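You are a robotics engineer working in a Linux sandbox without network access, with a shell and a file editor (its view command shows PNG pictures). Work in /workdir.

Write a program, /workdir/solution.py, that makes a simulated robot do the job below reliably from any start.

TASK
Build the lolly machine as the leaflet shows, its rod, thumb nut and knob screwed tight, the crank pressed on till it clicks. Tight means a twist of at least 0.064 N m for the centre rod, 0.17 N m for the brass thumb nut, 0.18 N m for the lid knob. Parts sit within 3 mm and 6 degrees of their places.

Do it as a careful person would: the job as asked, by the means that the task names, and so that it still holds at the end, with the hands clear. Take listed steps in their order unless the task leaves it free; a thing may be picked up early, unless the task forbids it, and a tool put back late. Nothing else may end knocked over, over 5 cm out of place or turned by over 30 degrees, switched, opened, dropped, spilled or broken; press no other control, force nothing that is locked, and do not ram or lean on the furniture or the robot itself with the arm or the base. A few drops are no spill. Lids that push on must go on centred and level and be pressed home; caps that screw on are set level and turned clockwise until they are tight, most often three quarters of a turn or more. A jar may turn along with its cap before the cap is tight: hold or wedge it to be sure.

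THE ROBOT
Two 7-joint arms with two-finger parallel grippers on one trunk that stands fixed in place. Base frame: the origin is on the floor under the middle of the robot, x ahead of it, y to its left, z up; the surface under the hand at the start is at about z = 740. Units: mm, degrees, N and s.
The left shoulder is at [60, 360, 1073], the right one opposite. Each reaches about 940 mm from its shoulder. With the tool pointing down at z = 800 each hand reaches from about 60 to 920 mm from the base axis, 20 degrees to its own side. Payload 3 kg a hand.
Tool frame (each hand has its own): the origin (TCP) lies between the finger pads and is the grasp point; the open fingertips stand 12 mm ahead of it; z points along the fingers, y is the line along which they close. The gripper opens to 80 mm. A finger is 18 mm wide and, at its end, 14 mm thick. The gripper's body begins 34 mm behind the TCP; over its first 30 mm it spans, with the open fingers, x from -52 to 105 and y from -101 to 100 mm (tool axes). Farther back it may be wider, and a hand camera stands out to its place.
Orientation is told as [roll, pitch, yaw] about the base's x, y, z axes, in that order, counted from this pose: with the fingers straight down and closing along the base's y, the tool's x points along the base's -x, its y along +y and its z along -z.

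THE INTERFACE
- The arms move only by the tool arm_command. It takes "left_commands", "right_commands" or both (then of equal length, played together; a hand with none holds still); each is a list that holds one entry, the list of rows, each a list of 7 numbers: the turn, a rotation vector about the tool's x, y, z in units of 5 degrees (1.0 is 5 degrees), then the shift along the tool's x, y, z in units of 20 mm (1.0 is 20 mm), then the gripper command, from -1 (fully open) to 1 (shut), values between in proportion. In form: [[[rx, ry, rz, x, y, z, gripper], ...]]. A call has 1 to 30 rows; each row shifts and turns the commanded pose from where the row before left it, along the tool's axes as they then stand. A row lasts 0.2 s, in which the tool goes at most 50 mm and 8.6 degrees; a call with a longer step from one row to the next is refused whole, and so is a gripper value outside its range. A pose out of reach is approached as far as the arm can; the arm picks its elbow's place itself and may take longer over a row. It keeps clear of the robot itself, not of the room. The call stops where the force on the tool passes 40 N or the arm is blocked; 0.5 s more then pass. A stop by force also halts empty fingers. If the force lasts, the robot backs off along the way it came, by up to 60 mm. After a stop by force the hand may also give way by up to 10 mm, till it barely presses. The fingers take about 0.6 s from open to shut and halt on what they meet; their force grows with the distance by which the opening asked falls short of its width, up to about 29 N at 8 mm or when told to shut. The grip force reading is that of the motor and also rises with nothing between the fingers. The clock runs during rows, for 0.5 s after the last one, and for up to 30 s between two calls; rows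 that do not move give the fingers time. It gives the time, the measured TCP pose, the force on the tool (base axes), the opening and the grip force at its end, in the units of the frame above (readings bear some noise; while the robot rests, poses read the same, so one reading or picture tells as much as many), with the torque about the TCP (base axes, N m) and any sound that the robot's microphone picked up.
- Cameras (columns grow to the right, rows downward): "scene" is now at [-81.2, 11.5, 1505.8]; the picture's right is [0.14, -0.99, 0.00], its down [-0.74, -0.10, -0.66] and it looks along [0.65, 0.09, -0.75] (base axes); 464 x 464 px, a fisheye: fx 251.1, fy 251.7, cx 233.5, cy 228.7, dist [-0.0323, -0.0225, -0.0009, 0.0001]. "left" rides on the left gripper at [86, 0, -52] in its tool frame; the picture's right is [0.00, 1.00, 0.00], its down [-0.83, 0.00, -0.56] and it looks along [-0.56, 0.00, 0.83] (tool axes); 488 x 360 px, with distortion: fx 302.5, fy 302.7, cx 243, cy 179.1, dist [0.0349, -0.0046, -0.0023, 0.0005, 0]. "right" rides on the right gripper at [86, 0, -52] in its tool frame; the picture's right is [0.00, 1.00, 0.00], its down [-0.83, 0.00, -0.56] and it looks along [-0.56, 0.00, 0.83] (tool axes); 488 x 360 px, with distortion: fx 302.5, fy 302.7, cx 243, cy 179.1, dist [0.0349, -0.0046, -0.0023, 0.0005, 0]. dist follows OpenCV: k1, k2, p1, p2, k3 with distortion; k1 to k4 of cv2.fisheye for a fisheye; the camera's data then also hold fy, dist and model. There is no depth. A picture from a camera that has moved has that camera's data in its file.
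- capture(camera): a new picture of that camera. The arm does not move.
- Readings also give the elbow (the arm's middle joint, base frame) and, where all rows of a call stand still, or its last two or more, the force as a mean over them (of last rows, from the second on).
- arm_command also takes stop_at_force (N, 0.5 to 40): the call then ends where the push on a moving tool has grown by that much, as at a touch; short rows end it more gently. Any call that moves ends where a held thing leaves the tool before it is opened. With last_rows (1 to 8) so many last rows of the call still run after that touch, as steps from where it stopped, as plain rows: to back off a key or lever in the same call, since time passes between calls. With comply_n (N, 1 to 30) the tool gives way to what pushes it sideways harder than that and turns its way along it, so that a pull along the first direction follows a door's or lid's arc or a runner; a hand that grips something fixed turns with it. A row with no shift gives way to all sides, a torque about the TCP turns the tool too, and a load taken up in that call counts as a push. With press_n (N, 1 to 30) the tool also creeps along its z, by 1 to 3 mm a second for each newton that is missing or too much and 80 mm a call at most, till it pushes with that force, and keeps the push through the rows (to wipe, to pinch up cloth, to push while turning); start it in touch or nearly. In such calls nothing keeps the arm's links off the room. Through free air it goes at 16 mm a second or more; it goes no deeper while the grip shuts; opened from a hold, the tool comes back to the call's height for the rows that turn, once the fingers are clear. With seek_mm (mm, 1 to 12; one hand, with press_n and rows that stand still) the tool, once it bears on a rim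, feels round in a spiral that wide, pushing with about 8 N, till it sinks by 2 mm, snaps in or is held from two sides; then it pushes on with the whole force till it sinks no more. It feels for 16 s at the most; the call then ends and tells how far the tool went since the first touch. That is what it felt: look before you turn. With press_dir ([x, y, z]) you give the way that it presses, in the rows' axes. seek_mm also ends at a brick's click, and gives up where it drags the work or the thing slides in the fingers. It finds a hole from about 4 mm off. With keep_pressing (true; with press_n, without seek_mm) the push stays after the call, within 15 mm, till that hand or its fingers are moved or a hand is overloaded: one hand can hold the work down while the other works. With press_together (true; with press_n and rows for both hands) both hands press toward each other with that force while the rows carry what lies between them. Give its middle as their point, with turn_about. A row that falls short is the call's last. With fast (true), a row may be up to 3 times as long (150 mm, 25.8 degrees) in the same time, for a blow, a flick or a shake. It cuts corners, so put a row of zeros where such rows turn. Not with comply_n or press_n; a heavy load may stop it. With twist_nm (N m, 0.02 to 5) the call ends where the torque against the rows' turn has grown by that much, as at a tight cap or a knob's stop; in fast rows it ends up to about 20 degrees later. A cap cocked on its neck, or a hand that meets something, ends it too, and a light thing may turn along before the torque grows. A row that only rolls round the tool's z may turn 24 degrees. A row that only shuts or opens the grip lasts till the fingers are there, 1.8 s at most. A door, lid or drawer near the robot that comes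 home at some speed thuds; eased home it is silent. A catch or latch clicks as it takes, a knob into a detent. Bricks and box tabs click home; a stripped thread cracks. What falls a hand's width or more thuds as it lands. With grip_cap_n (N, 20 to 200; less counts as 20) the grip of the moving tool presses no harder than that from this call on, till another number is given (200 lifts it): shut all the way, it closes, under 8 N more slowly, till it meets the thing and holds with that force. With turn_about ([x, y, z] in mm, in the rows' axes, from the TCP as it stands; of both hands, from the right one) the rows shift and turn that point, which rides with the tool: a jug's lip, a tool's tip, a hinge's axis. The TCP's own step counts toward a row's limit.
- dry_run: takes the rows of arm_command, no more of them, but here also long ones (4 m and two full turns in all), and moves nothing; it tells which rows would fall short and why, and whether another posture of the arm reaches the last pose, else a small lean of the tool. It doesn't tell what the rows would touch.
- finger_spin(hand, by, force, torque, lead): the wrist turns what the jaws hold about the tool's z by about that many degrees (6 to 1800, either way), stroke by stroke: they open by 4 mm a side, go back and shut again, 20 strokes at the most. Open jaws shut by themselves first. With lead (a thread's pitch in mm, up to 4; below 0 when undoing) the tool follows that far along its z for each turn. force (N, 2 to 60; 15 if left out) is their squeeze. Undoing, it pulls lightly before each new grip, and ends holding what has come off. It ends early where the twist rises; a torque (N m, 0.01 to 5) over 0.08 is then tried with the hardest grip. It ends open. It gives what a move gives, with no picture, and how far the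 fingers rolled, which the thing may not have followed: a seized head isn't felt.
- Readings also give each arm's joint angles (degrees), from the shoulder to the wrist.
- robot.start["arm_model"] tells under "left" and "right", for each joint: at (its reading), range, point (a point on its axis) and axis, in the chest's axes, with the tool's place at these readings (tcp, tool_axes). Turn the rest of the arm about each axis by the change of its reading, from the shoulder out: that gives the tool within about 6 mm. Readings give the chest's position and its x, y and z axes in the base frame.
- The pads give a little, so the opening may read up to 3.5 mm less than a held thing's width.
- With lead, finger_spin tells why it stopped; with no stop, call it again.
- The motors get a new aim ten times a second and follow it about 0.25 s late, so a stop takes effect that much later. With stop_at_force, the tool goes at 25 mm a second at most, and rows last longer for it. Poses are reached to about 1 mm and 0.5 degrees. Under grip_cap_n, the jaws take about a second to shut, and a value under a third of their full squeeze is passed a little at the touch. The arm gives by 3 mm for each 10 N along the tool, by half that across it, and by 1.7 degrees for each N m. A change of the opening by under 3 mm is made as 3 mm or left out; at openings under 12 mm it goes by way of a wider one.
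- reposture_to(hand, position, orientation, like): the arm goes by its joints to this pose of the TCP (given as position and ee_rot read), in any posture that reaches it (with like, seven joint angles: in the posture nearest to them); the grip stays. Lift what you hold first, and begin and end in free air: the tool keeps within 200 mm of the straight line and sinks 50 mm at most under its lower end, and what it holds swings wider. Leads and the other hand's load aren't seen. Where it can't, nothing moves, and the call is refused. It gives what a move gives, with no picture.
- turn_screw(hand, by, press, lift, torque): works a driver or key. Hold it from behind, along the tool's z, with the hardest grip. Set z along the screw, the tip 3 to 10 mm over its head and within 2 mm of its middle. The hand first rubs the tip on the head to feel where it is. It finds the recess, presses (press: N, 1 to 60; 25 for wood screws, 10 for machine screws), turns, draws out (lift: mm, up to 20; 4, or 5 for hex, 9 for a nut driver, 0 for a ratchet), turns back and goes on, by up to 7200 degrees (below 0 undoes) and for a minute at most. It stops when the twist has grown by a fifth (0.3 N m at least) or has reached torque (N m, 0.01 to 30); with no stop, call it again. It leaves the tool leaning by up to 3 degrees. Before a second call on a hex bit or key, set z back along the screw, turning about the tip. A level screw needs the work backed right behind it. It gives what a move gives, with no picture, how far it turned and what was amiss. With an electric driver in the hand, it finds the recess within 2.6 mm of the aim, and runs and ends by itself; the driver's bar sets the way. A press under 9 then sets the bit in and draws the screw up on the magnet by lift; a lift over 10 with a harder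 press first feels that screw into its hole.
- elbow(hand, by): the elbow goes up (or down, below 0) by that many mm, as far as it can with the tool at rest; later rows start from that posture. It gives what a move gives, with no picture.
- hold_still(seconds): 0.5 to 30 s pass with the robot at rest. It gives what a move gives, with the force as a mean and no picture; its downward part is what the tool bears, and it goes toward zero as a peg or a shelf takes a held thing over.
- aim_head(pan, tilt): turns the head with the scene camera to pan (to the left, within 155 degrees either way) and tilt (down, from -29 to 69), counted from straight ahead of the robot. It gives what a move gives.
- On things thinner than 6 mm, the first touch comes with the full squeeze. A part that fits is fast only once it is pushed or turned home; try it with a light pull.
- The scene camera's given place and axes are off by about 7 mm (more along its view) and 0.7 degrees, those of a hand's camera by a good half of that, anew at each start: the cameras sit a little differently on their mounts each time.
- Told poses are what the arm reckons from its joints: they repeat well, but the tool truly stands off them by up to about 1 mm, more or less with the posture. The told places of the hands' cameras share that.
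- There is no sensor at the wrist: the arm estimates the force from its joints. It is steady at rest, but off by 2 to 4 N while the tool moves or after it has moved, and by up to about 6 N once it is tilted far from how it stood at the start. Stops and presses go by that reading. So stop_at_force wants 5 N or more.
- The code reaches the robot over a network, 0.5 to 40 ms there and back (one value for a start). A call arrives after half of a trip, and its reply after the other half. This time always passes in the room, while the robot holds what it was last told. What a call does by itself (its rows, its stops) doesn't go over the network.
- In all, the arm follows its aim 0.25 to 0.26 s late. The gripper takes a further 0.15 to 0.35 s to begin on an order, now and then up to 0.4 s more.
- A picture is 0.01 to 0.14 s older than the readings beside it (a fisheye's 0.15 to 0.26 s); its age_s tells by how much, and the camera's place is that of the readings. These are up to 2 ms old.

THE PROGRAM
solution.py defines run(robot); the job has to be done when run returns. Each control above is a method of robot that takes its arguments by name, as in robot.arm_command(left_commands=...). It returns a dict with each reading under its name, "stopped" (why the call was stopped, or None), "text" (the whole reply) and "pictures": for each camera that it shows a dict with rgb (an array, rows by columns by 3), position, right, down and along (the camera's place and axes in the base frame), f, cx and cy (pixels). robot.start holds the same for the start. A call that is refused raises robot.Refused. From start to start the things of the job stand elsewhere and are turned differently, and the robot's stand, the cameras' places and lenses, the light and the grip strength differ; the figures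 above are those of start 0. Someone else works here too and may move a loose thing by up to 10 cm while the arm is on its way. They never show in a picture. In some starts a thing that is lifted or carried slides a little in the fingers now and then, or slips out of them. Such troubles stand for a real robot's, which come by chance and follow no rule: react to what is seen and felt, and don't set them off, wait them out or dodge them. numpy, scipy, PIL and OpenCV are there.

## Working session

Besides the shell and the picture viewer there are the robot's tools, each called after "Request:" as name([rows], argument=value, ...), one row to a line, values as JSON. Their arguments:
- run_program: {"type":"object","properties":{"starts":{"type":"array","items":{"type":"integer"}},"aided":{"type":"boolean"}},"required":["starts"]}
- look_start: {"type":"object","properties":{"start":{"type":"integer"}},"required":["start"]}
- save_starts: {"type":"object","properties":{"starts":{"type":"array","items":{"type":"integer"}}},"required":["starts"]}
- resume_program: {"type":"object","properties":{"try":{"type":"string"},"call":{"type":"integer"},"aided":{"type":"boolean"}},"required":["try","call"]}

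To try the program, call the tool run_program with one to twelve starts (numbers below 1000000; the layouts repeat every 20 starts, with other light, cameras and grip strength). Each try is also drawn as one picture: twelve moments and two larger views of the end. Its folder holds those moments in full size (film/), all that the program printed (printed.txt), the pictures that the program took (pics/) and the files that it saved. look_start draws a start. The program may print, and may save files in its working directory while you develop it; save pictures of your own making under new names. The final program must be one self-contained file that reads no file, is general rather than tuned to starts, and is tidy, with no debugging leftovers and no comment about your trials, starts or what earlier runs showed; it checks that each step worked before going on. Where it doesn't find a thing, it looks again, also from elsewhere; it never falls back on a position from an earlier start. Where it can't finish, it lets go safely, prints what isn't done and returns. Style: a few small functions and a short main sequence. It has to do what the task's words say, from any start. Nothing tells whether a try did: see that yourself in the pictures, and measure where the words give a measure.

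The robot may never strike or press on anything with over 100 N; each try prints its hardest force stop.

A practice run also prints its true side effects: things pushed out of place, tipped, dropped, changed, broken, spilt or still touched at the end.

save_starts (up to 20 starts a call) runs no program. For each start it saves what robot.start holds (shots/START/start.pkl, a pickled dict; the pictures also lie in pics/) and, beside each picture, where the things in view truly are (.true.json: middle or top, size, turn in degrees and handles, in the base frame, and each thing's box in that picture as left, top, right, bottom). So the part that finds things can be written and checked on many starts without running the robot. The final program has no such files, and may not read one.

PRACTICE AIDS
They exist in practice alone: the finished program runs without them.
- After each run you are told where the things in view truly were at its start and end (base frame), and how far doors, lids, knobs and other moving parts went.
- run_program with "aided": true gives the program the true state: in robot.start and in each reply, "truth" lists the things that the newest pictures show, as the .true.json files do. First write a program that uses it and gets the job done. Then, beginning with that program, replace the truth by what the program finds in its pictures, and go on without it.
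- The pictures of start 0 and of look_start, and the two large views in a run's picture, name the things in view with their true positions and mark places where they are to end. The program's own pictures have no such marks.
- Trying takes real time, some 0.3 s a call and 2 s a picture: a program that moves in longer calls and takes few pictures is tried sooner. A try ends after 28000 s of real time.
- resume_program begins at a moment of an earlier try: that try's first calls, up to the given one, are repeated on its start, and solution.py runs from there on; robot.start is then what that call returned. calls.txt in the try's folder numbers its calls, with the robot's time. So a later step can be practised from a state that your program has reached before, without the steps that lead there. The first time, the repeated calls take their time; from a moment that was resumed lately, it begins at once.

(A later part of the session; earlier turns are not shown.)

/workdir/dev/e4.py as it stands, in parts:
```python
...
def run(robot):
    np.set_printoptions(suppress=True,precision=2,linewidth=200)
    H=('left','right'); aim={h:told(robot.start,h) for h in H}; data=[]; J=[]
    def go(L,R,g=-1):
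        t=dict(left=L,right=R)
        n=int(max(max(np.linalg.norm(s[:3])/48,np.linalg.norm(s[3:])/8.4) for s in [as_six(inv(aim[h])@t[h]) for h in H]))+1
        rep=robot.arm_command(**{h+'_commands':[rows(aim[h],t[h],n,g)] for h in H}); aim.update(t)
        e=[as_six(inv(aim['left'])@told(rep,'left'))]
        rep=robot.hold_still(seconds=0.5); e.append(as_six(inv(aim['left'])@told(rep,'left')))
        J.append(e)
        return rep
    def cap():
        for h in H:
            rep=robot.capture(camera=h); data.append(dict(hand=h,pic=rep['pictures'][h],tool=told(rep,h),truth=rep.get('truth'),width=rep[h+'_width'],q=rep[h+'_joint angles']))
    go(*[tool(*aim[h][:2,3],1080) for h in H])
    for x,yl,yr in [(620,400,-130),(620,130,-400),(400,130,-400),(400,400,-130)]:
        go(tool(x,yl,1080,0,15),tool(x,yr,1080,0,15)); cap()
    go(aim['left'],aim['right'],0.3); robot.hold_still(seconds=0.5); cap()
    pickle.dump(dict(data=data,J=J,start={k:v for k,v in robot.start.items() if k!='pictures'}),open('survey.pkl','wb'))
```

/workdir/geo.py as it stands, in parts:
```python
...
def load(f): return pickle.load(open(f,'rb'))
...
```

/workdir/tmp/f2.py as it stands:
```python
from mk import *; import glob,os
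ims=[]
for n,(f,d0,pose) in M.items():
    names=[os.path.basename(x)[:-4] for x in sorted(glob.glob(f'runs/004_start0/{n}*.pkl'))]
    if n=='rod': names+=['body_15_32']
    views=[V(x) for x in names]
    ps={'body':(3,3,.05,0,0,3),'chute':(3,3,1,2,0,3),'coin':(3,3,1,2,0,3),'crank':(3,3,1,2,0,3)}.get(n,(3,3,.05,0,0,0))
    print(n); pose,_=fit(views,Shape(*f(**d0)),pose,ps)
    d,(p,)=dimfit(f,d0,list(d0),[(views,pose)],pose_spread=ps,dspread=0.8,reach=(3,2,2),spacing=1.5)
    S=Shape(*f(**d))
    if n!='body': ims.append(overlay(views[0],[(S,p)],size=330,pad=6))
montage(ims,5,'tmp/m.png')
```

Request:
run_program(starts=[20,21,22,23,24,25,26,27,28,29], aided=true)

```text
start 20: the program crashed; ended at 4 s after 5 calls; force stops 0; side effects: none; picture: runs/006_start20/film.png
truly, at the start (base frame, mm): lolly machine body middle [476.0, 20.0, 798.0], turned -58.0 degrees; catch dish middle [496.0, 468.0, 749.0], turned -68.0 degrees; chute plate middle [622.0, 211.0, 752.0], turned 173.0 degrees; coin mechanism middle [475.0, 291.0, 771.0], turned -92.0 degrees; feed bowl middle [622.0, 395.0, 757.0], turned -34.0 degrees; portion rotor middle [748.0, -17.0, 750.0], turned 176.0 degrees; rotor guard middle [701.0, 242.0, 749.0], turned 65.0 degrees; globe seat middle [387.0, -187.0, 748.0], turned 73.0 degrees; clear globe middle [507.0, -395.0, 790.0], turned 104.0 degrees; globe top plate middle [617.0, -169.0, 749.0], turned -135.0 degrees; domed lid middle [372.0, -322.0, 756.0], turned 22.0 degrees; crank handle middle [641.0, -6.0, 748.0], turned 41.0 degrees; centre rod middle [480.0, 206.0, 838.0], turned -92.0 degrees; brass thumb nut middle [664.0, -85.0, 747.0], turned 147.0 degrees; timber parts holder middle [483.0, 301.0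, 757.0], turned -92.0 degrees; lolly machine leaflet middle [900.0, 306.0, 873.0], turned -88.0 degrees
truly, at the end (base frame, mm): lolly machine body middle [476.0, 20.0, 798.0], turned -58.0 degrees; catch dish middle [496.0, 468.0, 749.0], turned -68.0 degrees; chute plate middle [622.0, 211.0, 752.0], turned 173.0 degrees; coin mechanism middle [475.0, 291.0, 771.0], turned -92.0 degrees; feed bowl middle [622.0, 395.0, 757.0], turned -34.0 degrees; portion rotor middle [748.0, -17.0, 750.0], turned 176.0 degrees; rotor guard middle [701.0, 242.0, 749.0], turned 65.0 degrees; globe seat middle [387.0, -187.0, 748.0], turned 73.0 degrees; clear globe middle [507.0, -395.0, 790.0], turned 104.0 degrees; globe top plate middle [617.0, -169.0, 749.0], turned -135.0 degrees; domed lid middle [372.0, -322.0, 756.0], turned 22.0 degrees; crank handle middle [641.0, -6.0, 748.0], turned 41.0 degrees; centre rod middle [480.0, 206.0, 838.0], turned -92.0 degrees; brass thumb nut middle [664.0, -85.0, 747.0], turned 147.0 degrees; lid knob middle [543.0, -134.0, 751.0], turned 8.0 degrees; timber parts holder middle [483.0, 301.0, 757.0], turned -92.0 degrees
Traceback (most recent call last):
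  File "solution.py", line 90, in run
    go(tool(x,yl,1080,0,15),tool(x,yr,1080,0,15)); cap()
                                                   ~~~^^
  File "solution.py", line 87, in cap
    rep=robot.capture(camera=h); data.append(dict(hand=h,pic=rep['pictures'][h],tool=told(rep,h),truth=rep.get('truth'),width=rep[h+'_width'],q=rep[h+'_joint angles']))
                                                                                     ~~~~^^^^^^^
  File "solution.py", line 68, in told
    T=shift(*rep[h+'_position']); T[:3,:3]=Rotation.from_euler('xyz',rep[h+'_ee_rot'],degrees=True).as_matrix(); return T@DOWN
             ~~~^^^^^^^^^^^^^^^
KeyError: 'left_position'

start 21: the program crashed; ended at 5 s after 5 calls; force stops 0; side effects: none; picture: runs/006_start21/film.png
truly, at the start (base frame, mm): lolly machine body middle [601.0, -7.0, 798.0], turned -88.0 degrees; catch dish middle [432.0, 166.0, 749.0], turned -12.0 degrees; chute plate middle [513.0, 469.0, 752.0], turned -124.0 degrees; coin mechanism middle [496.0, 248.0, 771.0], turned -90.0 degrees; feed bowl middle [680.0, 503.0, 757.0], turned -4.0 degrees; portion rotor middle [640.0, 181.0, 750.0], turned -3.0 degrees; rotor guard middle [732.0, 221.0, 749.0], turned -27.0 degrees; globe seat middle [645.0, -444.0, 748.0], turned 151.0 degrees; clear globe middle [492.0, -156.0, 790.0], turned -135.0 degrees; globe top plate middle [820.0, -109.0, 749.0], turned 73.0 degrees; domed lid middle [743.0, 20.0, 756.0], turned -93.0 degrees; crank handle middle [432.0, 391.0, 748.0], turned -43.0 degrees; centre rod middle [504.0, 163.0, 838.0], turned -90.0 degrees; brass thumb nut middle [620.0, -285.0, 747.0], turned -82.0 degrees; lid knob middle [667.0, -132.0, 751.0], turned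 133.0 degrees; timber parts holder middle [504.0, 258.0, 757.0], turned -90.0 degrees
truly, at the end (base frame, mm): lolly machine body middle [601.0, -7.0, 798.0], turned -88.0 degrees; catch dish middle [432.0, 166.0, 749.0], turned -12.0 degrees; chute plate middle [513.0, 469.0, 752.0], turned -124.0 degrees; coin mechanism middle [496.0, 248.0, 771.0], turned -90.0 degrees; feed bowl middle [680.0, 503.0, 757.0], turned -4.0 degrees; portion rotor middle [640.0, 181.0, 750.0], turned -3.0 degrees; rotor guard middle [732.0, 221.0, 749.0], turned -27.0 degrees; globe seat middle [645.0, -444.0, 748.0], turned 151.0 degrees; clear globe middle [492.0, -156.0, 790.0], turned -135.0 degrees; globe top plate middle [820.0, -109.0, 749.0], turned 73.0 degrees; domed lid middle [743.0, 20.0, 756.0], turned -93.0 degrees; centre rod middle [504.0, 163.0, 838.0], turned -90.0 degrees; brass thumb nut middle [620.0, -285.0, 747.0], turned -82.0 degrees; lid knob middle [667.0, -132.0, 751.0], turned 133.0 degrees; timber parts holder middle [504.0, 258.0, 757.0], turned -90.0 degrees; lolly machine leaflet middle [902.0, 261.0, 873.0], turned -87.0 degrees
Traceback (most recent call last):
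  File "solution.py", line 90, in run
    go(tool(x,yl,1080,0,15),tool(x,yr,1080,0,15)); cap()
                                                   ~~~^^
  File "solution.py", line 87, in cap
    rep=robot.capture(camera=h); data.append(dict(hand=h,pic=rep['pictures'][h],tool=told(rep,h),truth=rep.get('truth'),width=rep[h+'_width'],q=rep[h+'_joint angles']))
                                                                                     ~~~~^^^^^^^
  File "solution.py", line 68, in told
    T=shift(*rep[h+'_position']); T[:3,:3]=Rotation.from_euler('xyz',rep[h+'_ee_rot'],degrees=True).as_matrix(); return T@DOWN
             ~~~^^^^^^^^^^^^^^^
KeyError: 'left_position'

start 22: the program crashed; ended at 5 s after 5 calls; force stops 0; side effects: none; picture: runs/006_start22/film.png
truly, at the start (base frame, mm): lolly machine body middle [647.0, -18.0, 798.0], turned -94.0 degrees; catch dish middle [795.0, -144.0, 749.0], turned -37.0 degrees; chute plate middle [447.0, -14.0, 752.0], turned -41.0 degrees; coin mechanism middle [496.0, 169.0, 771.0], turned -89.0 degrees; feed bowl middle [712.0, 156.0, 757.0], turned -131.0 degrees; portion rotor middle [670.0, 299.0, 750.0], turned -35.0 degrees; rotor guard middle [425.0, 176.0, 749.0], turned 3.0 degrees; globe seat middle [589.0, -395.0, 748.0], turned 45.0 degrees; clear globe middle [785.0, -305.0, 790.0], turned -35.0 degrees; globe top plate middle [721.0, -442.0, 749.0], turned 49.0 degrees; domed lid middle [668.0, -139.0, 756.0], turned 87.0 degrees; crank handle middle [602.0, 343.0, 748.0], turned 103.0 degrees; centre rod middle [506.0, 84.0, 838.0], turned -89.0 degrees; lid knob middle [569.0, -162.0, 751.0], turned -50.0 degrees; timber parts holder middle [505.0, 179.0, 757.0],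 turned -89.0 degrees
truly, at the end (base frame, mm): lolly machine body middle [647.0, -18.0, 798.0], turned -94.0 degrees; catch dish middle [795.0, -144.0, 749.0], turned -37.0 degrees; chute plate middle [447.0, -14.0, 752.0], turned -41.0 degrees; coin mechanism middle [496.0, 169.0, 771.0], turned -89.0 degrees; feed bowl middle [712.0, 156.0, 757.0], turned -131.0 degrees; portion rotor middle [670.0, 299.0, 750.0], turned -35.0 degrees; rotor guard middle [425.0, 176.0, 749.0], turned 3.0 degrees; globe seat middle [589.0, -395.0, 748.0], turned 45.0 degrees; clear globe middle [785.0, -305.0, 790.0], turned -35.0 degrees; globe top plate middle [721.0, -442.0, 749.0], turned 49.0 degrees; domed lid middle [668.0, -139.0, 756.0], turned 87.0 degrees; crank handle middle [602.0, 343.0, 748.0], turned 103.0 degrees; centre rod middle [506.0, 84.0, 838.0], turned -89.0 degrees; brass thumb nut middle [460.0, -155.0, 747.0], turned -55.0 degrees; lid knob middle [569.0, -162.0, 751.0], turned -50.0 degrees; timber parts holder middle [505.0, 179.0, 757.0], turned -89.0 degrees
Traceback (most recent call last):
  File "solution.py", line 90, in run
    go(tool(x,yl,1080,0,15),tool(x,yr,1080,0,15)); cap()
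                                                   ~~~^^
  File "solution.py", line 87, in cap
    rep=robot.capture(camera=h); data.append(dict(hand=h,pic=rep['pictures'][h],tool=told(rep,h),truth=rep.get('truth'),width=rep[h+'_width'],q=rep[h+'_joint angles']))
                                                                                     ~~~~^^^^^^^
  File "solution.py", line 68, in told
    T=shift(*rep[h+'_position']); T[:3,:3]=Rotation.from_euler('xyz',rep[h+'_ee_rot'],degrees=True).as_matrix(); return T@DOWN
             ~~~^^^^^^^^^^^^^^^
KeyError: 'left_position'

start 23: the program crashed; ended at 6 s after 5 calls; force stops 0; side effects: none; picture: runs/006_start23/film.png
truly, at the start (base frame, mm): lolly machine body middle [754.0, -83.0, 798.0], turned 53.0 degrees; catch dish middle [326.0, 78.0, 749.0], turned -36.0 degrees; chute plate middle [491.0, 415.0, 752.0], turned -93.0 degrees; coin mechanism middle [369.0, 252.0, 771.0], turned -88.0 degrees; feed bowl middle [585.0, 419.0, 757.0], turned 178.0 degrees; portion rotor middle [524.0, 301.0, 750.0], turned 138.0 degrees; rotor guard middle [524.0, 149.0, 749.0], turned -86.0 degrees; globe seat middle [598.0, -164.0, 748.0], turned -82.0 degrees; clear globe middle [534.0, -350.0, 790.0], turned -178.0 degrees; globe top plate middle [693.0, -324.0, 749.0], turned -88.0 degrees; domed lid middle [391.0, -97.0, 756.0], turned -2.0 degrees; crank handle middle [590.0, 135.0, 748.0], turned -105.0 degrees; centre rod middle [380.0, 168.0, 838.0], turned -88.0 degrees; brass thumb nut middle [560.0, 10.0, 747.0], turned 148.0 degrees; lid knob middle [601.0, 74.0, 751.0], turned -29.0 degrees; timber parts holder middle [376.0, 263.0, 757.0], turned -88.0 degrees
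truly, at the end (base frame, mm): lolly machine body middle [754.0, -83.0, 798.0], turned 53.0 degrees; catch dish middle [326.0, 78.0, 749.0], turned -36.0 degrees; chute plate middle [491.0, 415.0, 752.0], turned -93.0 degrees; coin mechanism middle [369.0, 252.0, 771.0], turned -88.0 degrees; feed bowl middle [585.0, 419.0, 757.0], turned 178.0 degrees; portion rotor middle [524.0, 301.0, 750.0], turned 138.0 degrees; rotor guard middle [524.0, 149.0, 749.0], turned -86.0 degrees; globe seat middle [598.0, -164.0, 748.0], turned -82.0 degrees; clear globe middle [534.0, -350.0, 790.0], turned -178.0 degrees; globe top plate middle [693.0, -324.0, 749.0], turned -88.0 degrees; domed lid middle [391.0, -97.0, 756.0], turned -2.0 degrees; crank handle middle [590.0, 135.0, 748.0], turned -105.0 degrees; centre rod middle [380.0, 168.0, 838.0], turned -88.0 degrees; brass thumb nut middle [560.0, 10.0, 747.0], turned 148.0 degrees; lid knob middle [601.0, 74.0, 751.0], turned -29.0 degrees; lolly machine leaflet middle [785.0, 345.0, 873.0], turned -97.0 degrees
Traceback (most recent call last):
  File "solution.py", line 90, in run
    go(tool(x,yl,1080,0,15),tool(x,yr,1080,0,15)); cap()
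                                                   ~~~^^
  File "solution.py", line 87, in cap
    rep=robot.capture(camera=h); data.append(dict(hand=h,pic=rep['pictures'][h],tool=told(rep,h),truth=rep.get('truth'),width=rep[h+'_width'],q=rep[h+'_joint angles']))
                                                                                     ~~~~^^^^^^^
  File "solution.py", line 68, in told
    T=shift(*rep[h+'_position']); T[:3,:3]=Rotation.from_euler('xyz',rep[h+'_ee_rot'],degrees=True).as_matrix(); return T@DOWN
             ~~~^^^^^^^^^^^^^^^
KeyError: 'left_position'

start 24: the program crashed; ended at 6 s after 5 calls; force stops 0; side effects: none; picture: runs/006_start24/film.png
truly, at the start (base frame, mm): lolly machine body middle [701.0, -252.0, 798.0], turned -101.0 degrees; catch dish middle [706.0, -11.0, 749.0], turned 85.0 degrees; chute plate middle [578.0, 168.0, 752.0], turned -159.0 degrees; coin mechanism middle [461.0, 114.0, 771.0], turned -90.0 degrees; feed bowl middle [689.0, 105.0, 757.0], turned 52.0 degrees; portion rotor middle [695.0, -96.0, 750.0], turned -165.0 degrees; rotor guard middle [814.0, 123.0, 749.0], turned 86.0 degrees; globe seat middle [446.0, -280.0, 748.0], turned -50.0 degrees; clear globe middle [584.0, -509.0, 790.0], turned -80.0 degrees; globe top plate middle [498.0, -143.0, 749.0], turned 154.0 degrees; domed lid middle [818.0, -403.0, 756.0], turned -84.0 degrees; crank handle middle [575.0, -70.0, 748.0], turned 54.0 degrees; centre rod middle [469.0, 29.0, 838.0], turned -90.0 degrees; brass thumb nut middle [483.0, -509.0, 747.0], turned -171.0 degrees; lid knob middle [591.0, -344.0, 751.0], turned 6.0 degrees; timber parts holder middle [469.0, 124.0, 757.0], turned -90.0 degrees
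truly, at the end (base frame, mm): lolly machine body middle [701.0, -252.0, 798.0], turned -101.0 degrees; catch dish middle [706.0, -11.0, 749.0], turned 85.0 degrees; chute plate middle [578.0, 168.0, 752.0], turned -159.0 degrees; coin mechanism middle [461.0, 114.0, 771.0], turned -90.0 degrees; feed bowl middle [689.0, 105.0, 757.0], turned 52.0 degrees; portion rotor middle [695.0, -96.0, 750.0], turned -165.0 degrees; rotor guard middle [814.0, 123.0, 749.0], turned 86.0 degrees; globe seat middle [446.0, -280.0, 748.0], turned -50.0 degrees; clear globe middle [584.0, -509.0, 790.0], turned -80.0 degrees; globe top plate middle [498.0, -143.0, 749.0], turned 154.0 degrees; domed lid middle [818.0, -403.0, 756.0], turned -84.0 degrees; crank handle middle [575.0, -70.0, 748.0], turned 54.0 degrees; centre rod middle [469.0, 29.0, 838.0], turned -90.0 degrees; lid knob middle [591.0, -344.0, 751.0], turned 6.0 degrees; timber parts holder middle [469.0, 124.0, 757.0], turned -90.0 degrees; lolly machine leaflet middle [968.0, 2.0, 873.0], turned -96.0 degrees
Traceback (most recent call last):
  File "solution.py", line 90, in run
    go(tool(x,yl,1080,0,15),tool(x,yr,1080,0,15)); cap()
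                                                   ~~~^^
  File "solution.py", line 87, in cap
    rep=robot.capture(camera=h); data.append(dict(hand=h,pic=rep['pictures'][h],tool=told(rep,h),truth=rep.get('truth'),width=rep[h+'_width'],q=rep[h+'_joint angles']))
                                                                                     ~~~~^^^^^^^
  File "solution.py", line 68, in told
    T=shift(*rep[h+'_position']); T[:3,:3]=Rotation.from_euler('xyz',rep[h+'_ee_rot'],degrees=True).as_matrix(); return T@DOWN
             ~~~^^^^^^^^^^^^^^^
KeyError: 'left_position'

start 25: the program crashed; ended at 5 s after 5 calls; force stops 0; side effects: none; picture: runs/006_start25/film.png
truly, at the start (base frame, mm): lolly machine body middle [599.0, -26.0, 798.0], turned -43.0 degrees; catch dish middle [549.0, -174.0, 749.0], turned -84.0 degrees; chute plate middle [443.0, 9.0, 752.0], turned 88.0 degrees; coin mechanism middle [418.0, 185.0, 771.0], turned -97.0 degrees; feed bowl middle [587.0, 370.0, 757.0], turned 168.0 degrees; portion rotor middle [742.0, 255.0, 750.0], turned -21.0 degrees; rotor guard middle [555.0, 207.0, 749.0], turned -109.0 degrees; globe seat middle [415.0, -95.0, 748.0], turned -53.0 degrees; clear globe middle [554.0, -363.0, 790.0], turned 8.0 degrees; globe top plate middle [465.0, -213.0, 749.0], turned 136.0 degrees; domed lid middle [763.0, -192.0, 756.0], turned -47.0 degrees; crank handle middle [639.0, 129.0, 748.0], turned -147.0 degrees; centre rod middle [416.0, 99.0, 838.0], turned -97.0 degrees; brass thumb nut middle [622.0, -207.0, 747.0], turned -12.0 degrees; lid knob middle [676.0, -229.0, 751.0], turned 36.0 degrees; lolly machine leaflet middle [903.0, 213.0, 873.0], turned -88.0 degrees
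truly, at the end (base frame, mm): lolly machine body middle [599.0, -26.0, 798.0], turned -43.0 degrees; catch dish middle [549.0, -174.0, 749.0], turned -84.0 degrees; chute plate middle [443.0, 9.0, 752.0], turned 88.0 degrees; coin mechanism middle [418.0, 185.0, 771.0], turned -97.0 degrees; feed bowl middle [587.0, 370.0, 757.0], turned 168.0 degrees; portion rotor middle [742.0, 255.0, 750.0], turned -21.0 degrees; rotor guard middle [555.0, 207.0, 749.0], turned -109.0 degrees; globe seat middle [415.0, -95.0, 748.0], turned -53.0 degrees; clear globe middle [554.0, -363.0, 790.0], turned 8.0 degrees; globe top plate middle [465.0, -213.0, 749.0], turned 136.0 degrees; domed lid middle [763.0, -192.0, 756.0], turned -47.0 degrees; crank handle middle [639.0, 129.0, 748.0], turned -147.0 degrees; centre rod middle [416.0, 99.0, 838.0], turned -97.0 degrees; brass thumb nut middle [622.0, -207.0, 747.0], turned -12.0 degrees; lid knob middle [676.0, -229.0, 751.0], turned 36.0 degrees; lolly machine leaflet middle [903.0, 213.0, 873.0], turned -88.0 degrees
Traceback (most recent call last):
  File "solution.py", line 90, in run
    go(tool(x,yl,1080,0,15),tool(x,yr,1080,0,15)); cap()
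                                                   ~~~^^
  File "solution.py", line 87, in cap
    rep=robot.capture(camera=h); data.append(dict(hand=h,pic=rep['pictures'][h],tool=told(rep,h),truth=rep.get('truth'),width=rep[h+'_width'],q=rep[h+'_joint angles']))
                                                                                     ~~~~^^^^^^^
  File "solution.py", line 68, in told
    T=shift(*rep[h+'_position']); T[:3,:3]=Rotation.from_euler('xyz',rep[h+'_ee_rot'],degrees=True).as_matrix(); return T@DOWN
             ~~~^^^^^^^^^^^^^^^
KeyError: 'left_position'

start 26: the program crashed; ended at 6 s after 5 calls; force stops 0; side effects: none; picture: runs/006_start26/film.png
truly, at the start (base frame, mm): lolly machine body middle [661.0, -79.0, 798.0], turned -99.0 degrees; catch dish middle [389.0, -102.0, 749.0], turned 44.0 degrees; chute plate middle [322.0, -3.0, 752.0], turned 23.0 degrees; coin mechanism middle [357.0, 221.0, 771.0], turned -86.0 degrees; feed bowl middle [483.0, 158.0, 757.0], turned -63.0 degrees; portion rotor middle [603.0, 157.0, 750.0], turned -152.0 degrees; rotor guard middle [472.0, -18.0, 749.0], turned 29.0 degrees; globe seat middle [500.0, -124.0, 748.0], turned -180.0 degrees; clear globe middle [537.0, -422.0, 790.0], turned 121.0 degrees; globe top plate middle [508.0, -235.0, 749.0], turned -171.0 degrees; domed lid middle [613.0, -223.0, 756.0], turned -2.0 degrees; centre rod middle [371.0, 136.0, 838.0], turned -86.0 degrees; lid knob middle [305.0, -293.0, 751.0], turned 174.0 degrees; timber parts holder middle [365.0, 231.0, 757.0], turned -86.0 degrees; lolly machine leaflet middle [826.0, 314.0, 873.0], turned -78.0 degrees
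truly, at the end (base frame, mm): lolly machine body middle [661.0, -79.0, 798.0], turned -99.0 degrees; catch dish middle [389.0, -102.0, 749.0], turned 44.0 degrees; chute plate middle [322.0, -3.0, 752.0], turned 23.0 degrees; coin mechanism middle [357.0, 221.0, 771.0], turned -86.0 degrees; feed bowl middle [483.0, 158.0, 757.0], turned -63.0 degrees; portion rotor middle [603.0, 157.0, 750.0], turned -152.0 degrees; rotor guard middle [472.0, -18.0, 749.0], turned 29.0 degrees; globe seat middle [500.0, -124.0, 748.0], turned -180.0 degrees; clear globe middle [537.0, -422.0, 790.0], turned 121.0 degrees; globe top plate middle [508.0, -235.0, 749.0], turned -171.0 degrees; domed lid middle [613.0, -223.0, 756.0], turned -2.0 degrees; centre rod middle [371.0, 136.0, 838.0], turned -86.0 degrees; lid knob middle [305.0, -293.0, 751.0], turned 174.0 degrees; lolly machine leaflet middle [826.0, 314.0, 873.0], turned -78.0 degrees
Traceback (most recent call last):
  File "solution.py", line 90, in run
    go(tool(x,yl,1080,0,15),tool(x,yr,1080,0,15)); cap()
                                                   ~~~^^
  File "solution.py", line 87, in cap
    rep=robot.capture(camera=h); data.append(dict(hand=h,pic=rep['pictures'][h],tool=told(rep,h),truth=rep.get('truth'),width=rep[h+'_width'],q=rep[h+'_joint angles']))
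                                                                                     ~~~~^^^^^^^
  File "solution.py", line 68, in told
    T=shift(*rep[h+'_position']); T[:3,:3]=Rotation.from_euler('xyz',rep[h+'_ee_rot'],degrees=True).as_matrix(); return T@DOWN
             ~~~^^^^^^^^^^^^^^^
KeyError: 'left_position'

start 27: the program crashed; ended at 4 s after 5 calls; force stops 0; side effects: none; picture: runs/006_start27/film.png
truly, at the start (base frame, mm): lolly machine body middle [506.0, -50.0, 798.0], turned -102.0 degrees; catch dish middle [302.0, 265.0, 749.0], turned -53.0 degrees; chute plate middle [343.0, 47.0, 752.0], turned 37.0 degrees; coin mechanism middle [399.0, 230.0, 771.0], turned -99.0 degrees; feed bowl middle [321.0, -50.0, 757.0], turned -129.0 degrees; portion rotor middle [550.0, -234.0, 750.0], turned -1.0 degrees; rotor guard middle [503.0, 179.0, 749.0], turned -91.0 degrees; globe seat middle [396.0, -206.0, 748.0], turned 26.0 degrees; clear globe middle [586.0, -435.0, 790.0], turned -48.0 degrees; globe top plate middle [427.0, -308.0, 749.0], turned 153.0 degrees; domed lid middle [278.0, -168.0, 756.0], turned -7.0 degrees; crank handle middle [574.0, 108.0, 748.0], turned 89.0 degrees; centre rod middle [394.0, 145.0, 838.0], turned -99.0 degrees; lolly machine leaflet middle [845.0, 113.0, 873.0], turned -97.0 degrees; timber parts holder middle [409.0, 239.0, 757.0], turned -99.0 degrees
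truly, at the end (base frame, mm): lolly machine body middle [506.0, -50.0, 798.0], turned -102.0 degrees; catch dish middle [302.0, 265.0, 749.0], turned -53.0 degrees; chute plate middle [343.0, 47.0, 752.0], turned 37.0 degrees; coin mechanism middle [399.0, 230.0, 771.0], turned -99.0 degrees; feed bowl middle [321.0, -50.0, 757.0], turned -129.0 degrees; portion rotor middle [550.0, -234.0, 750.0], turned -1.0 degrees; rotor guard middle [503.0, 179.0, 749.0], turned -91.0 degrees; globe seat middle [396.0, -206.0, 748.0], turned 26.0 degrees; clear globe middle [586.0, -435.0, 790.0], turned -48.0 degrees; globe top plate middle [427.0, -308.0, 749.0], turned 153.0 degrees; domed lid middle [278.0, -168.0, 756.0], turned -7.0 degrees; crank handle middle [574.0, 108.0, 748.0], turned 89.0 degrees; centre rod middle [394.0, 145.0, 838.0], turned -99.0 degrees; brass thumb nut middle [475.0, 78.0, 747.0], turned -16.0 degrees; lolly machine leaflet middle [845.0, 113.0, 873.0], turned -97.0 degrees; timber parts holder middle [409.0, 239.0, 757.0], turned -99.0 degrees
Traceback (most recent call last):
  File "solution.py", line 90, in run
    go(tool(x,yl,1080,0,15),tool(x,yr,1080,0,15)); cap()
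                                                   ~~~^^
  File "solution.py", line 87, in cap
    rep=robot.capture(camera=h); data.append(dict(hand=h,pic=rep['pictures'][h],tool=told(rep,h),truth=rep.get('truth'),width=rep[h+'_width'],q=rep[h+'_joint angles']))
                                                                                     ~~~~^^^^^^^
  File "solution.py", line 68, in told
    T=shift(*rep[h+'_position']); T[:3,:3]=Rotation.from_euler('xyz',rep[h+'_ee_rot'],degrees=True).as_matrix(); return T@DOWN
             ~~~^^^^^^^^^^^^^^^
KeyError: 'left_position'

start 28: the program crashed; ended at 4 s after 5 calls; force stops 0; side effects: none; picture: runs/006_start28/film.png
truly, at the start (base frame, mm): lolly machine body middle [519.0, 20.0, 798.0], turned 60.0 degrees; catch dish middle [681.0, 11.0, 749.0], turned 19.0 degrees; chute plate middle [524.0, 426.0, 752.0], turned 125.0 degrees; coin mechanism middle [492.0, 238.0, 771.0], turned -91.0 degrees; feed bowl middle [611.0, 382.0, 757.0], turned -34.0 degrees; portion rotor middle [706.0, 338.0, 750.0], turned -85.0 degrees; rotor guard middle [699.0, 176.0, 749.0], turned 142.0 degrees; globe seat middle [815.0, -227.0, 748.0], turned -173.0 degrees; clear globe middle [604.0, -370.0, 790.0], turned 108.0 degrees; globe top plate middle [615.0, -158.0, 749.0], turned 131.0 degrees; domed lid middle [788.0, -121.0, 756.0], turned 48.0 degrees; crank handle middle [729.0, 96.0, 748.0], turned -49.0 degrees; centre rod middle [498.0, 153.0, 838.0], turned -91.0 degrees; brass thumb nut middle [602.0, 147.0, 747.0], turned -65.0 degrees; lid knob middle [491.0, -145.0, 751.0], turned -61.0 degrees; timber parts holder middle [501.0, 248.0, 757.0], turned -91.0 degrees
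truly, at the end (base frame, mm): lolly machine body middle [519.0, 20.0, 798.0], turned 60.0 degrees; catch dish middle [681.0, 11.0, 749.0], turned 19.0 degrees; chute plate middle [524.0, 426.0, 752.0], turned 125.0 degrees; coin mechanism middle [492.0, 238.0, 771.0], turned -91.0 degrees; feed bowl middle [611.0, 382.0, 757.0], turned -34.0 degrees; portion rotor middle [706.0, 338.0, 750.0], turned -85.0 degrees; rotor guard middle [699.0, 176.0, 749.0], turned 142.0 degrees; globe seat middle [815.0, -227.0, 748.0], turned -173.0 degrees; clear globe middle [604.0, -370.0, 790.0], turned 108.0 degrees; globe top plate middle [615.0, -158.0, 749.0], turned 131.0 degrees; domed lid middle [788.0, -121.0, 756.0], turned 48.0 degrees; crank handle middle [729.0, 96.0, 748.0], turned -49.0 degrees; centre rod middle [498.0, 153.0, 838.0], turned -91.0 degrees; brass thumb nut middle [602.0, 147.0, 747.0], turned -65.0 degrees; lid knob middle [491.0, -145.0, 751.0], turned -61.0 degrees; timber parts holder middle [501.0, 248.0, 757.0], turned -91.0 degrees
Traceback (most recent call last):
  File "solution.py", line 90, in run
    go(tool(x,yl,1080,0,15),tool(x,yr,1080,0,15)); cap()
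                                                   ~~~^^
  File "solution.py", line 87, in cap
    rep=robot.capture(camera=h); data.append(dict(hand=h,pic=rep['pictures'][h],tool=told(rep,h),truth=rep.get('truth'),width=rep[h+'_width'],q=rep[h+'_joint angles']))
                                                                                     ~~~~^^^^^^^
  File "solution.py", line 68, in told
    T=shift(*rep[h+'_position']); T[:3,:3]=Rotation.from_euler('xyz',rep[h+'_ee_rot'],degrees=True).as_matrix(); return T@DOWN
             ~~~^^^^^^^^^^^^^^^
KeyError: 'left_position'

start 29: the program crashed; ended at 4 s after 5 calls; force stops 0; side effects: none; picture: runs/006_start29/film.png
truly, at the start (base frame, mm): lolly machine body middle [572.0, -66.0, 798.0], turned -170.0 degrees; catch dish middle [338.0, 343.0, 749.0], turned -113.0 degrees; chute plate middle [465.0, 126.0, 752.0], turned 94.0 degrees; coin mechanism middle [406.0, 293.0, 771.0], turned -92.0 degrees; feed bowl middle [671.0, 369.0, 757.0], turned 134.0 degrees; portion rotor middle [662.0, 223.0, 750.0], turned -48.0 degrees; rotor guard middle [543.0, 403.0, 749.0], turned -176.0 degrees; globe seat middle [666.0, -277.0, 748.0], turned 48.0 degrees; clear globe middle [490.0, -427.0, 790.0], turned 123.0 degrees; globe top plate middle [564.0, -229.0, 749.0], turned -70.0 degrees; domed lid middle [646.0, 101.0, 756.0], turned 3.0 degrees; centre rod middle [412.0, 207.0, 838.0], turned -92.0 degrees; lid knob middle [573.0, 129.0, 751.0], turned 11.0 degrees; timber parts holder middle [415.0, 302.0, 757.0], turned -92.0 degrees
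truly, at the end (base frame, mm): lolly machine body middle [572.0, -66.0, 798.0], turned -170.0 degrees; catch dish middle [338.0, 343.0, 749.0], turned -113.0 degrees; chute plate middle [465.0, 126.0, 752.0], turned 94.0 degrees; coin mechanism middle [406.0, 293.0, 771.0], turned -92.0 degrees; feed bowl middle [671.0, 369.0, 757.0], turned 134.0 degrees; portion rotor middle [662.0, 223.0, 750.0], turned -48.0 degrees; rotor guard middle [543.0, 403.0, 749.0], turned -176.0 degrees; globe seat middle [666.0, -277.0, 748.0], turned 48.0 degrees; clear globe middle [490.0, -427.0, 790.0], turned 123.0 degrees; globe top plate middle [564.0, -229.0, 749.0], turned -70.0 degrees; domed lid middle [646.0, 101.0, 756.0], turned 3.0 degrees; centre rod middle [412.0, 207.0, 838.0], turned -92.0 degrees; lid knob middle [573.0, 129.0, 751.0], turned 11.0 degrees; timber parts holder middle [415.0, 302.0, 757.0], turned -92.0 degrees; lolly machine leaflet middle [910.0, 248.0, 873.0], turned -84.0 degrees
Traceback (most recent call last):
  File "solution.py", line 90, in run
    go(tool(x,yl,1080,0,15),tool(x,yr,1080,0,15)); cap()
                                                   ~~~^^
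  File "solution.py", line 87, in cap
    rep=robot.capture(camera=h); data.append(dict(hand=h,pic=rep['pictures'][h],tool=told(rep,h),truth=rep.get('truth'),width=rep[h+'_width'],q=rep[h+'_joint angles']))
                                                                                     ~~~~^^^^^^^
  File "solution.py", line 68, in told
    T=shift(*rep[h+'_position']); T[:3,:3]=Rotation.from_euler('xyz',rep[h+'_ee_rot'],degrees=True).as_matrix(); return T@DOWN
             ~~~^^^^^^^^^^^^^^^
KeyError: 'left_position'
```

```bash
cd /workdir
python3 - <<'E'
s=open('dev/e4.py').read()
s=s.replace("        J.append(e)\n","        J.append(e); last.update(rep)\n").replace("data=[]; J=[]","data=[]; J=[]; last={}")
s=s.replace("rep=robot.capture(camera=h);","rep={**last,**robot.capture(camera=h)};").replace("robot.hold_still(seconds=0.5); cap()","last.update(robot.hold_still(seconds=0.5)); cap()")
open('dev/e4.py','w').write(s)
E
rm -rf runs/006*; cat src/a_head.py dev/e4.py > solution.py
```

```text
(no output)
```

Request:
run_program(starts=[20], aided=true)

```text
start 20: the program ran to its end; ended at 18 s after 23 calls; force stops 0; side effects: none; picture: runs/007_start20/film.png
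truly, at the start (base frame, mm): lolly machine body middle [476.0, 20.0, 798.0], turned -58.0 degrees; catch dish middle [496.0, 468.0, 749.0], turned -68.0 degrees; chute plate middle [622.0, 211.0, 752.0], turned 173.0 degrees; coin mechanism middle [475.0, 291.0, 771.0], turned -92.0 degrees; feed bowl middle [622.0, 395.0, 757.0], turned -34.0 degrees; portion rotor middle [748.0, -17.0, 750.0], turned 176.0 degrees; rotor guard middle [701.0, 242.0, 749.0], turned 65.0 degrees; globe seat middle [387.0, -187.0, 748.0], turned 73.0 degrees; clear globe middle [507.0, -395.0, 790.0], turned 104.0 degrees; globe top plate middle [617.0, -169.0, 749.0], turned -135.0 degrees; domed lid middle [372.0, -322.0, 756.0], turned 22.0 degrees; crank handle middle [641.0, -6.0, 748.0], turned 41.0 degrees; centre rod middle [480.0, 206.0, 838.0], turned -92.0 degrees; brass thumb nut middle [664.0, -85.0, 747.0], turned 147.0 degrees; timber parts holder middle [483.0, 301.0, 757.0], turned -92.0 degrees; lolly machine leaflet middle [900.0, 306.0, 873.0], turned -88.0 degrees
truly, at the end (base frame, mm): lolly machine body middle [476.0, 20.0, 798.0], turned -58.0 degrees; catch dish middle [496.0, 468.0, 749.0], turned -68.0 degrees; chute plate middle [622.0, 211.0, 752.0], turned 173.0 degrees; coin mechanism middle [475.0, 291.0, 771.0], turned -92.0 degrees; feed bowl middle [622.0, 395.0, 757.0], turned -34.0 degrees; portion rotor middle [748.0, -17.0, 750.0], turned 176.0 degrees; rotor guard middle [701.0, 242.0, 749.0], turned 65.0 degrees; globe seat middle [387.0, -187.0, 748.0], turned 73.0 degrees; clear globe middle [507.0, -395.0, 790.0], turned 104.0 degrees; globe top plate middle [617.0, -169.0, 749.0], turned -135.0 degrees; domed lid middle [372.0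, -322.0, 756.0], turned 22.0 degrees; crank handle middle [641.0, -6.0, 748.0], turned 41.0 degrees; centre rod middle [480.0, 206.0, 838.0], turned -92.0 degrees; brass thumb nut middle [664.0, -85.0, 747.0], turned 147.0 degrees; lid knob middle [543.0, -134.0, 751.0], turned 8.0 degrees; timber parts holder middle [483.0, 301.0, 757.0], turned -92.0 degrees
```

```bash
cd /workdir; python3 - <<'E'
from geo import *; import glob
np.set_printoptions(suppress=True,precision=2,linewidth=200)
d=load(glob.glob('runs/*start20/survey.pkl')[0])
for e in d['J']: print(e[0],e[1])
print([(x['width']) for x in d['data']])
E
```

```text
[ 0.  -0.3 -0.3  0.   0.   0. ] [ 0.1 -0.3 -0.1  0.   0.   0. ]
[-0.75 -0.8   0.11  0.03  0.1  -0.1 ] [ 0.24 -0.3   0.27  0.05 -0.   -0.19]
[ 0.75 -0.2   0.3  -0.12  0.   -0.29] [ 0.51  0.2   0.03  0.15 -0.   -0.19]
[-1.02  0.   -0.07  0.05 -0.   -0.19] [-1.04  0.    0.03  0.05 -0.   -0.19]
[ 0.29 -0.1   0.08 -0.07  0.   -0.1 ] [ 0.26 -0.2   0.17 -0.07  0.   -0.1 ]
[ 0.26 -0.2   0.17 -0.07  0.   -0.1 ] [ 0.26 -0.2   0.17 -0.07  0.   -0.1 ]
[80.0, 80.0, 80.0, 80.0, 80.0, 80.0, 80.0, 80.0, 28.3, 28.5]
```

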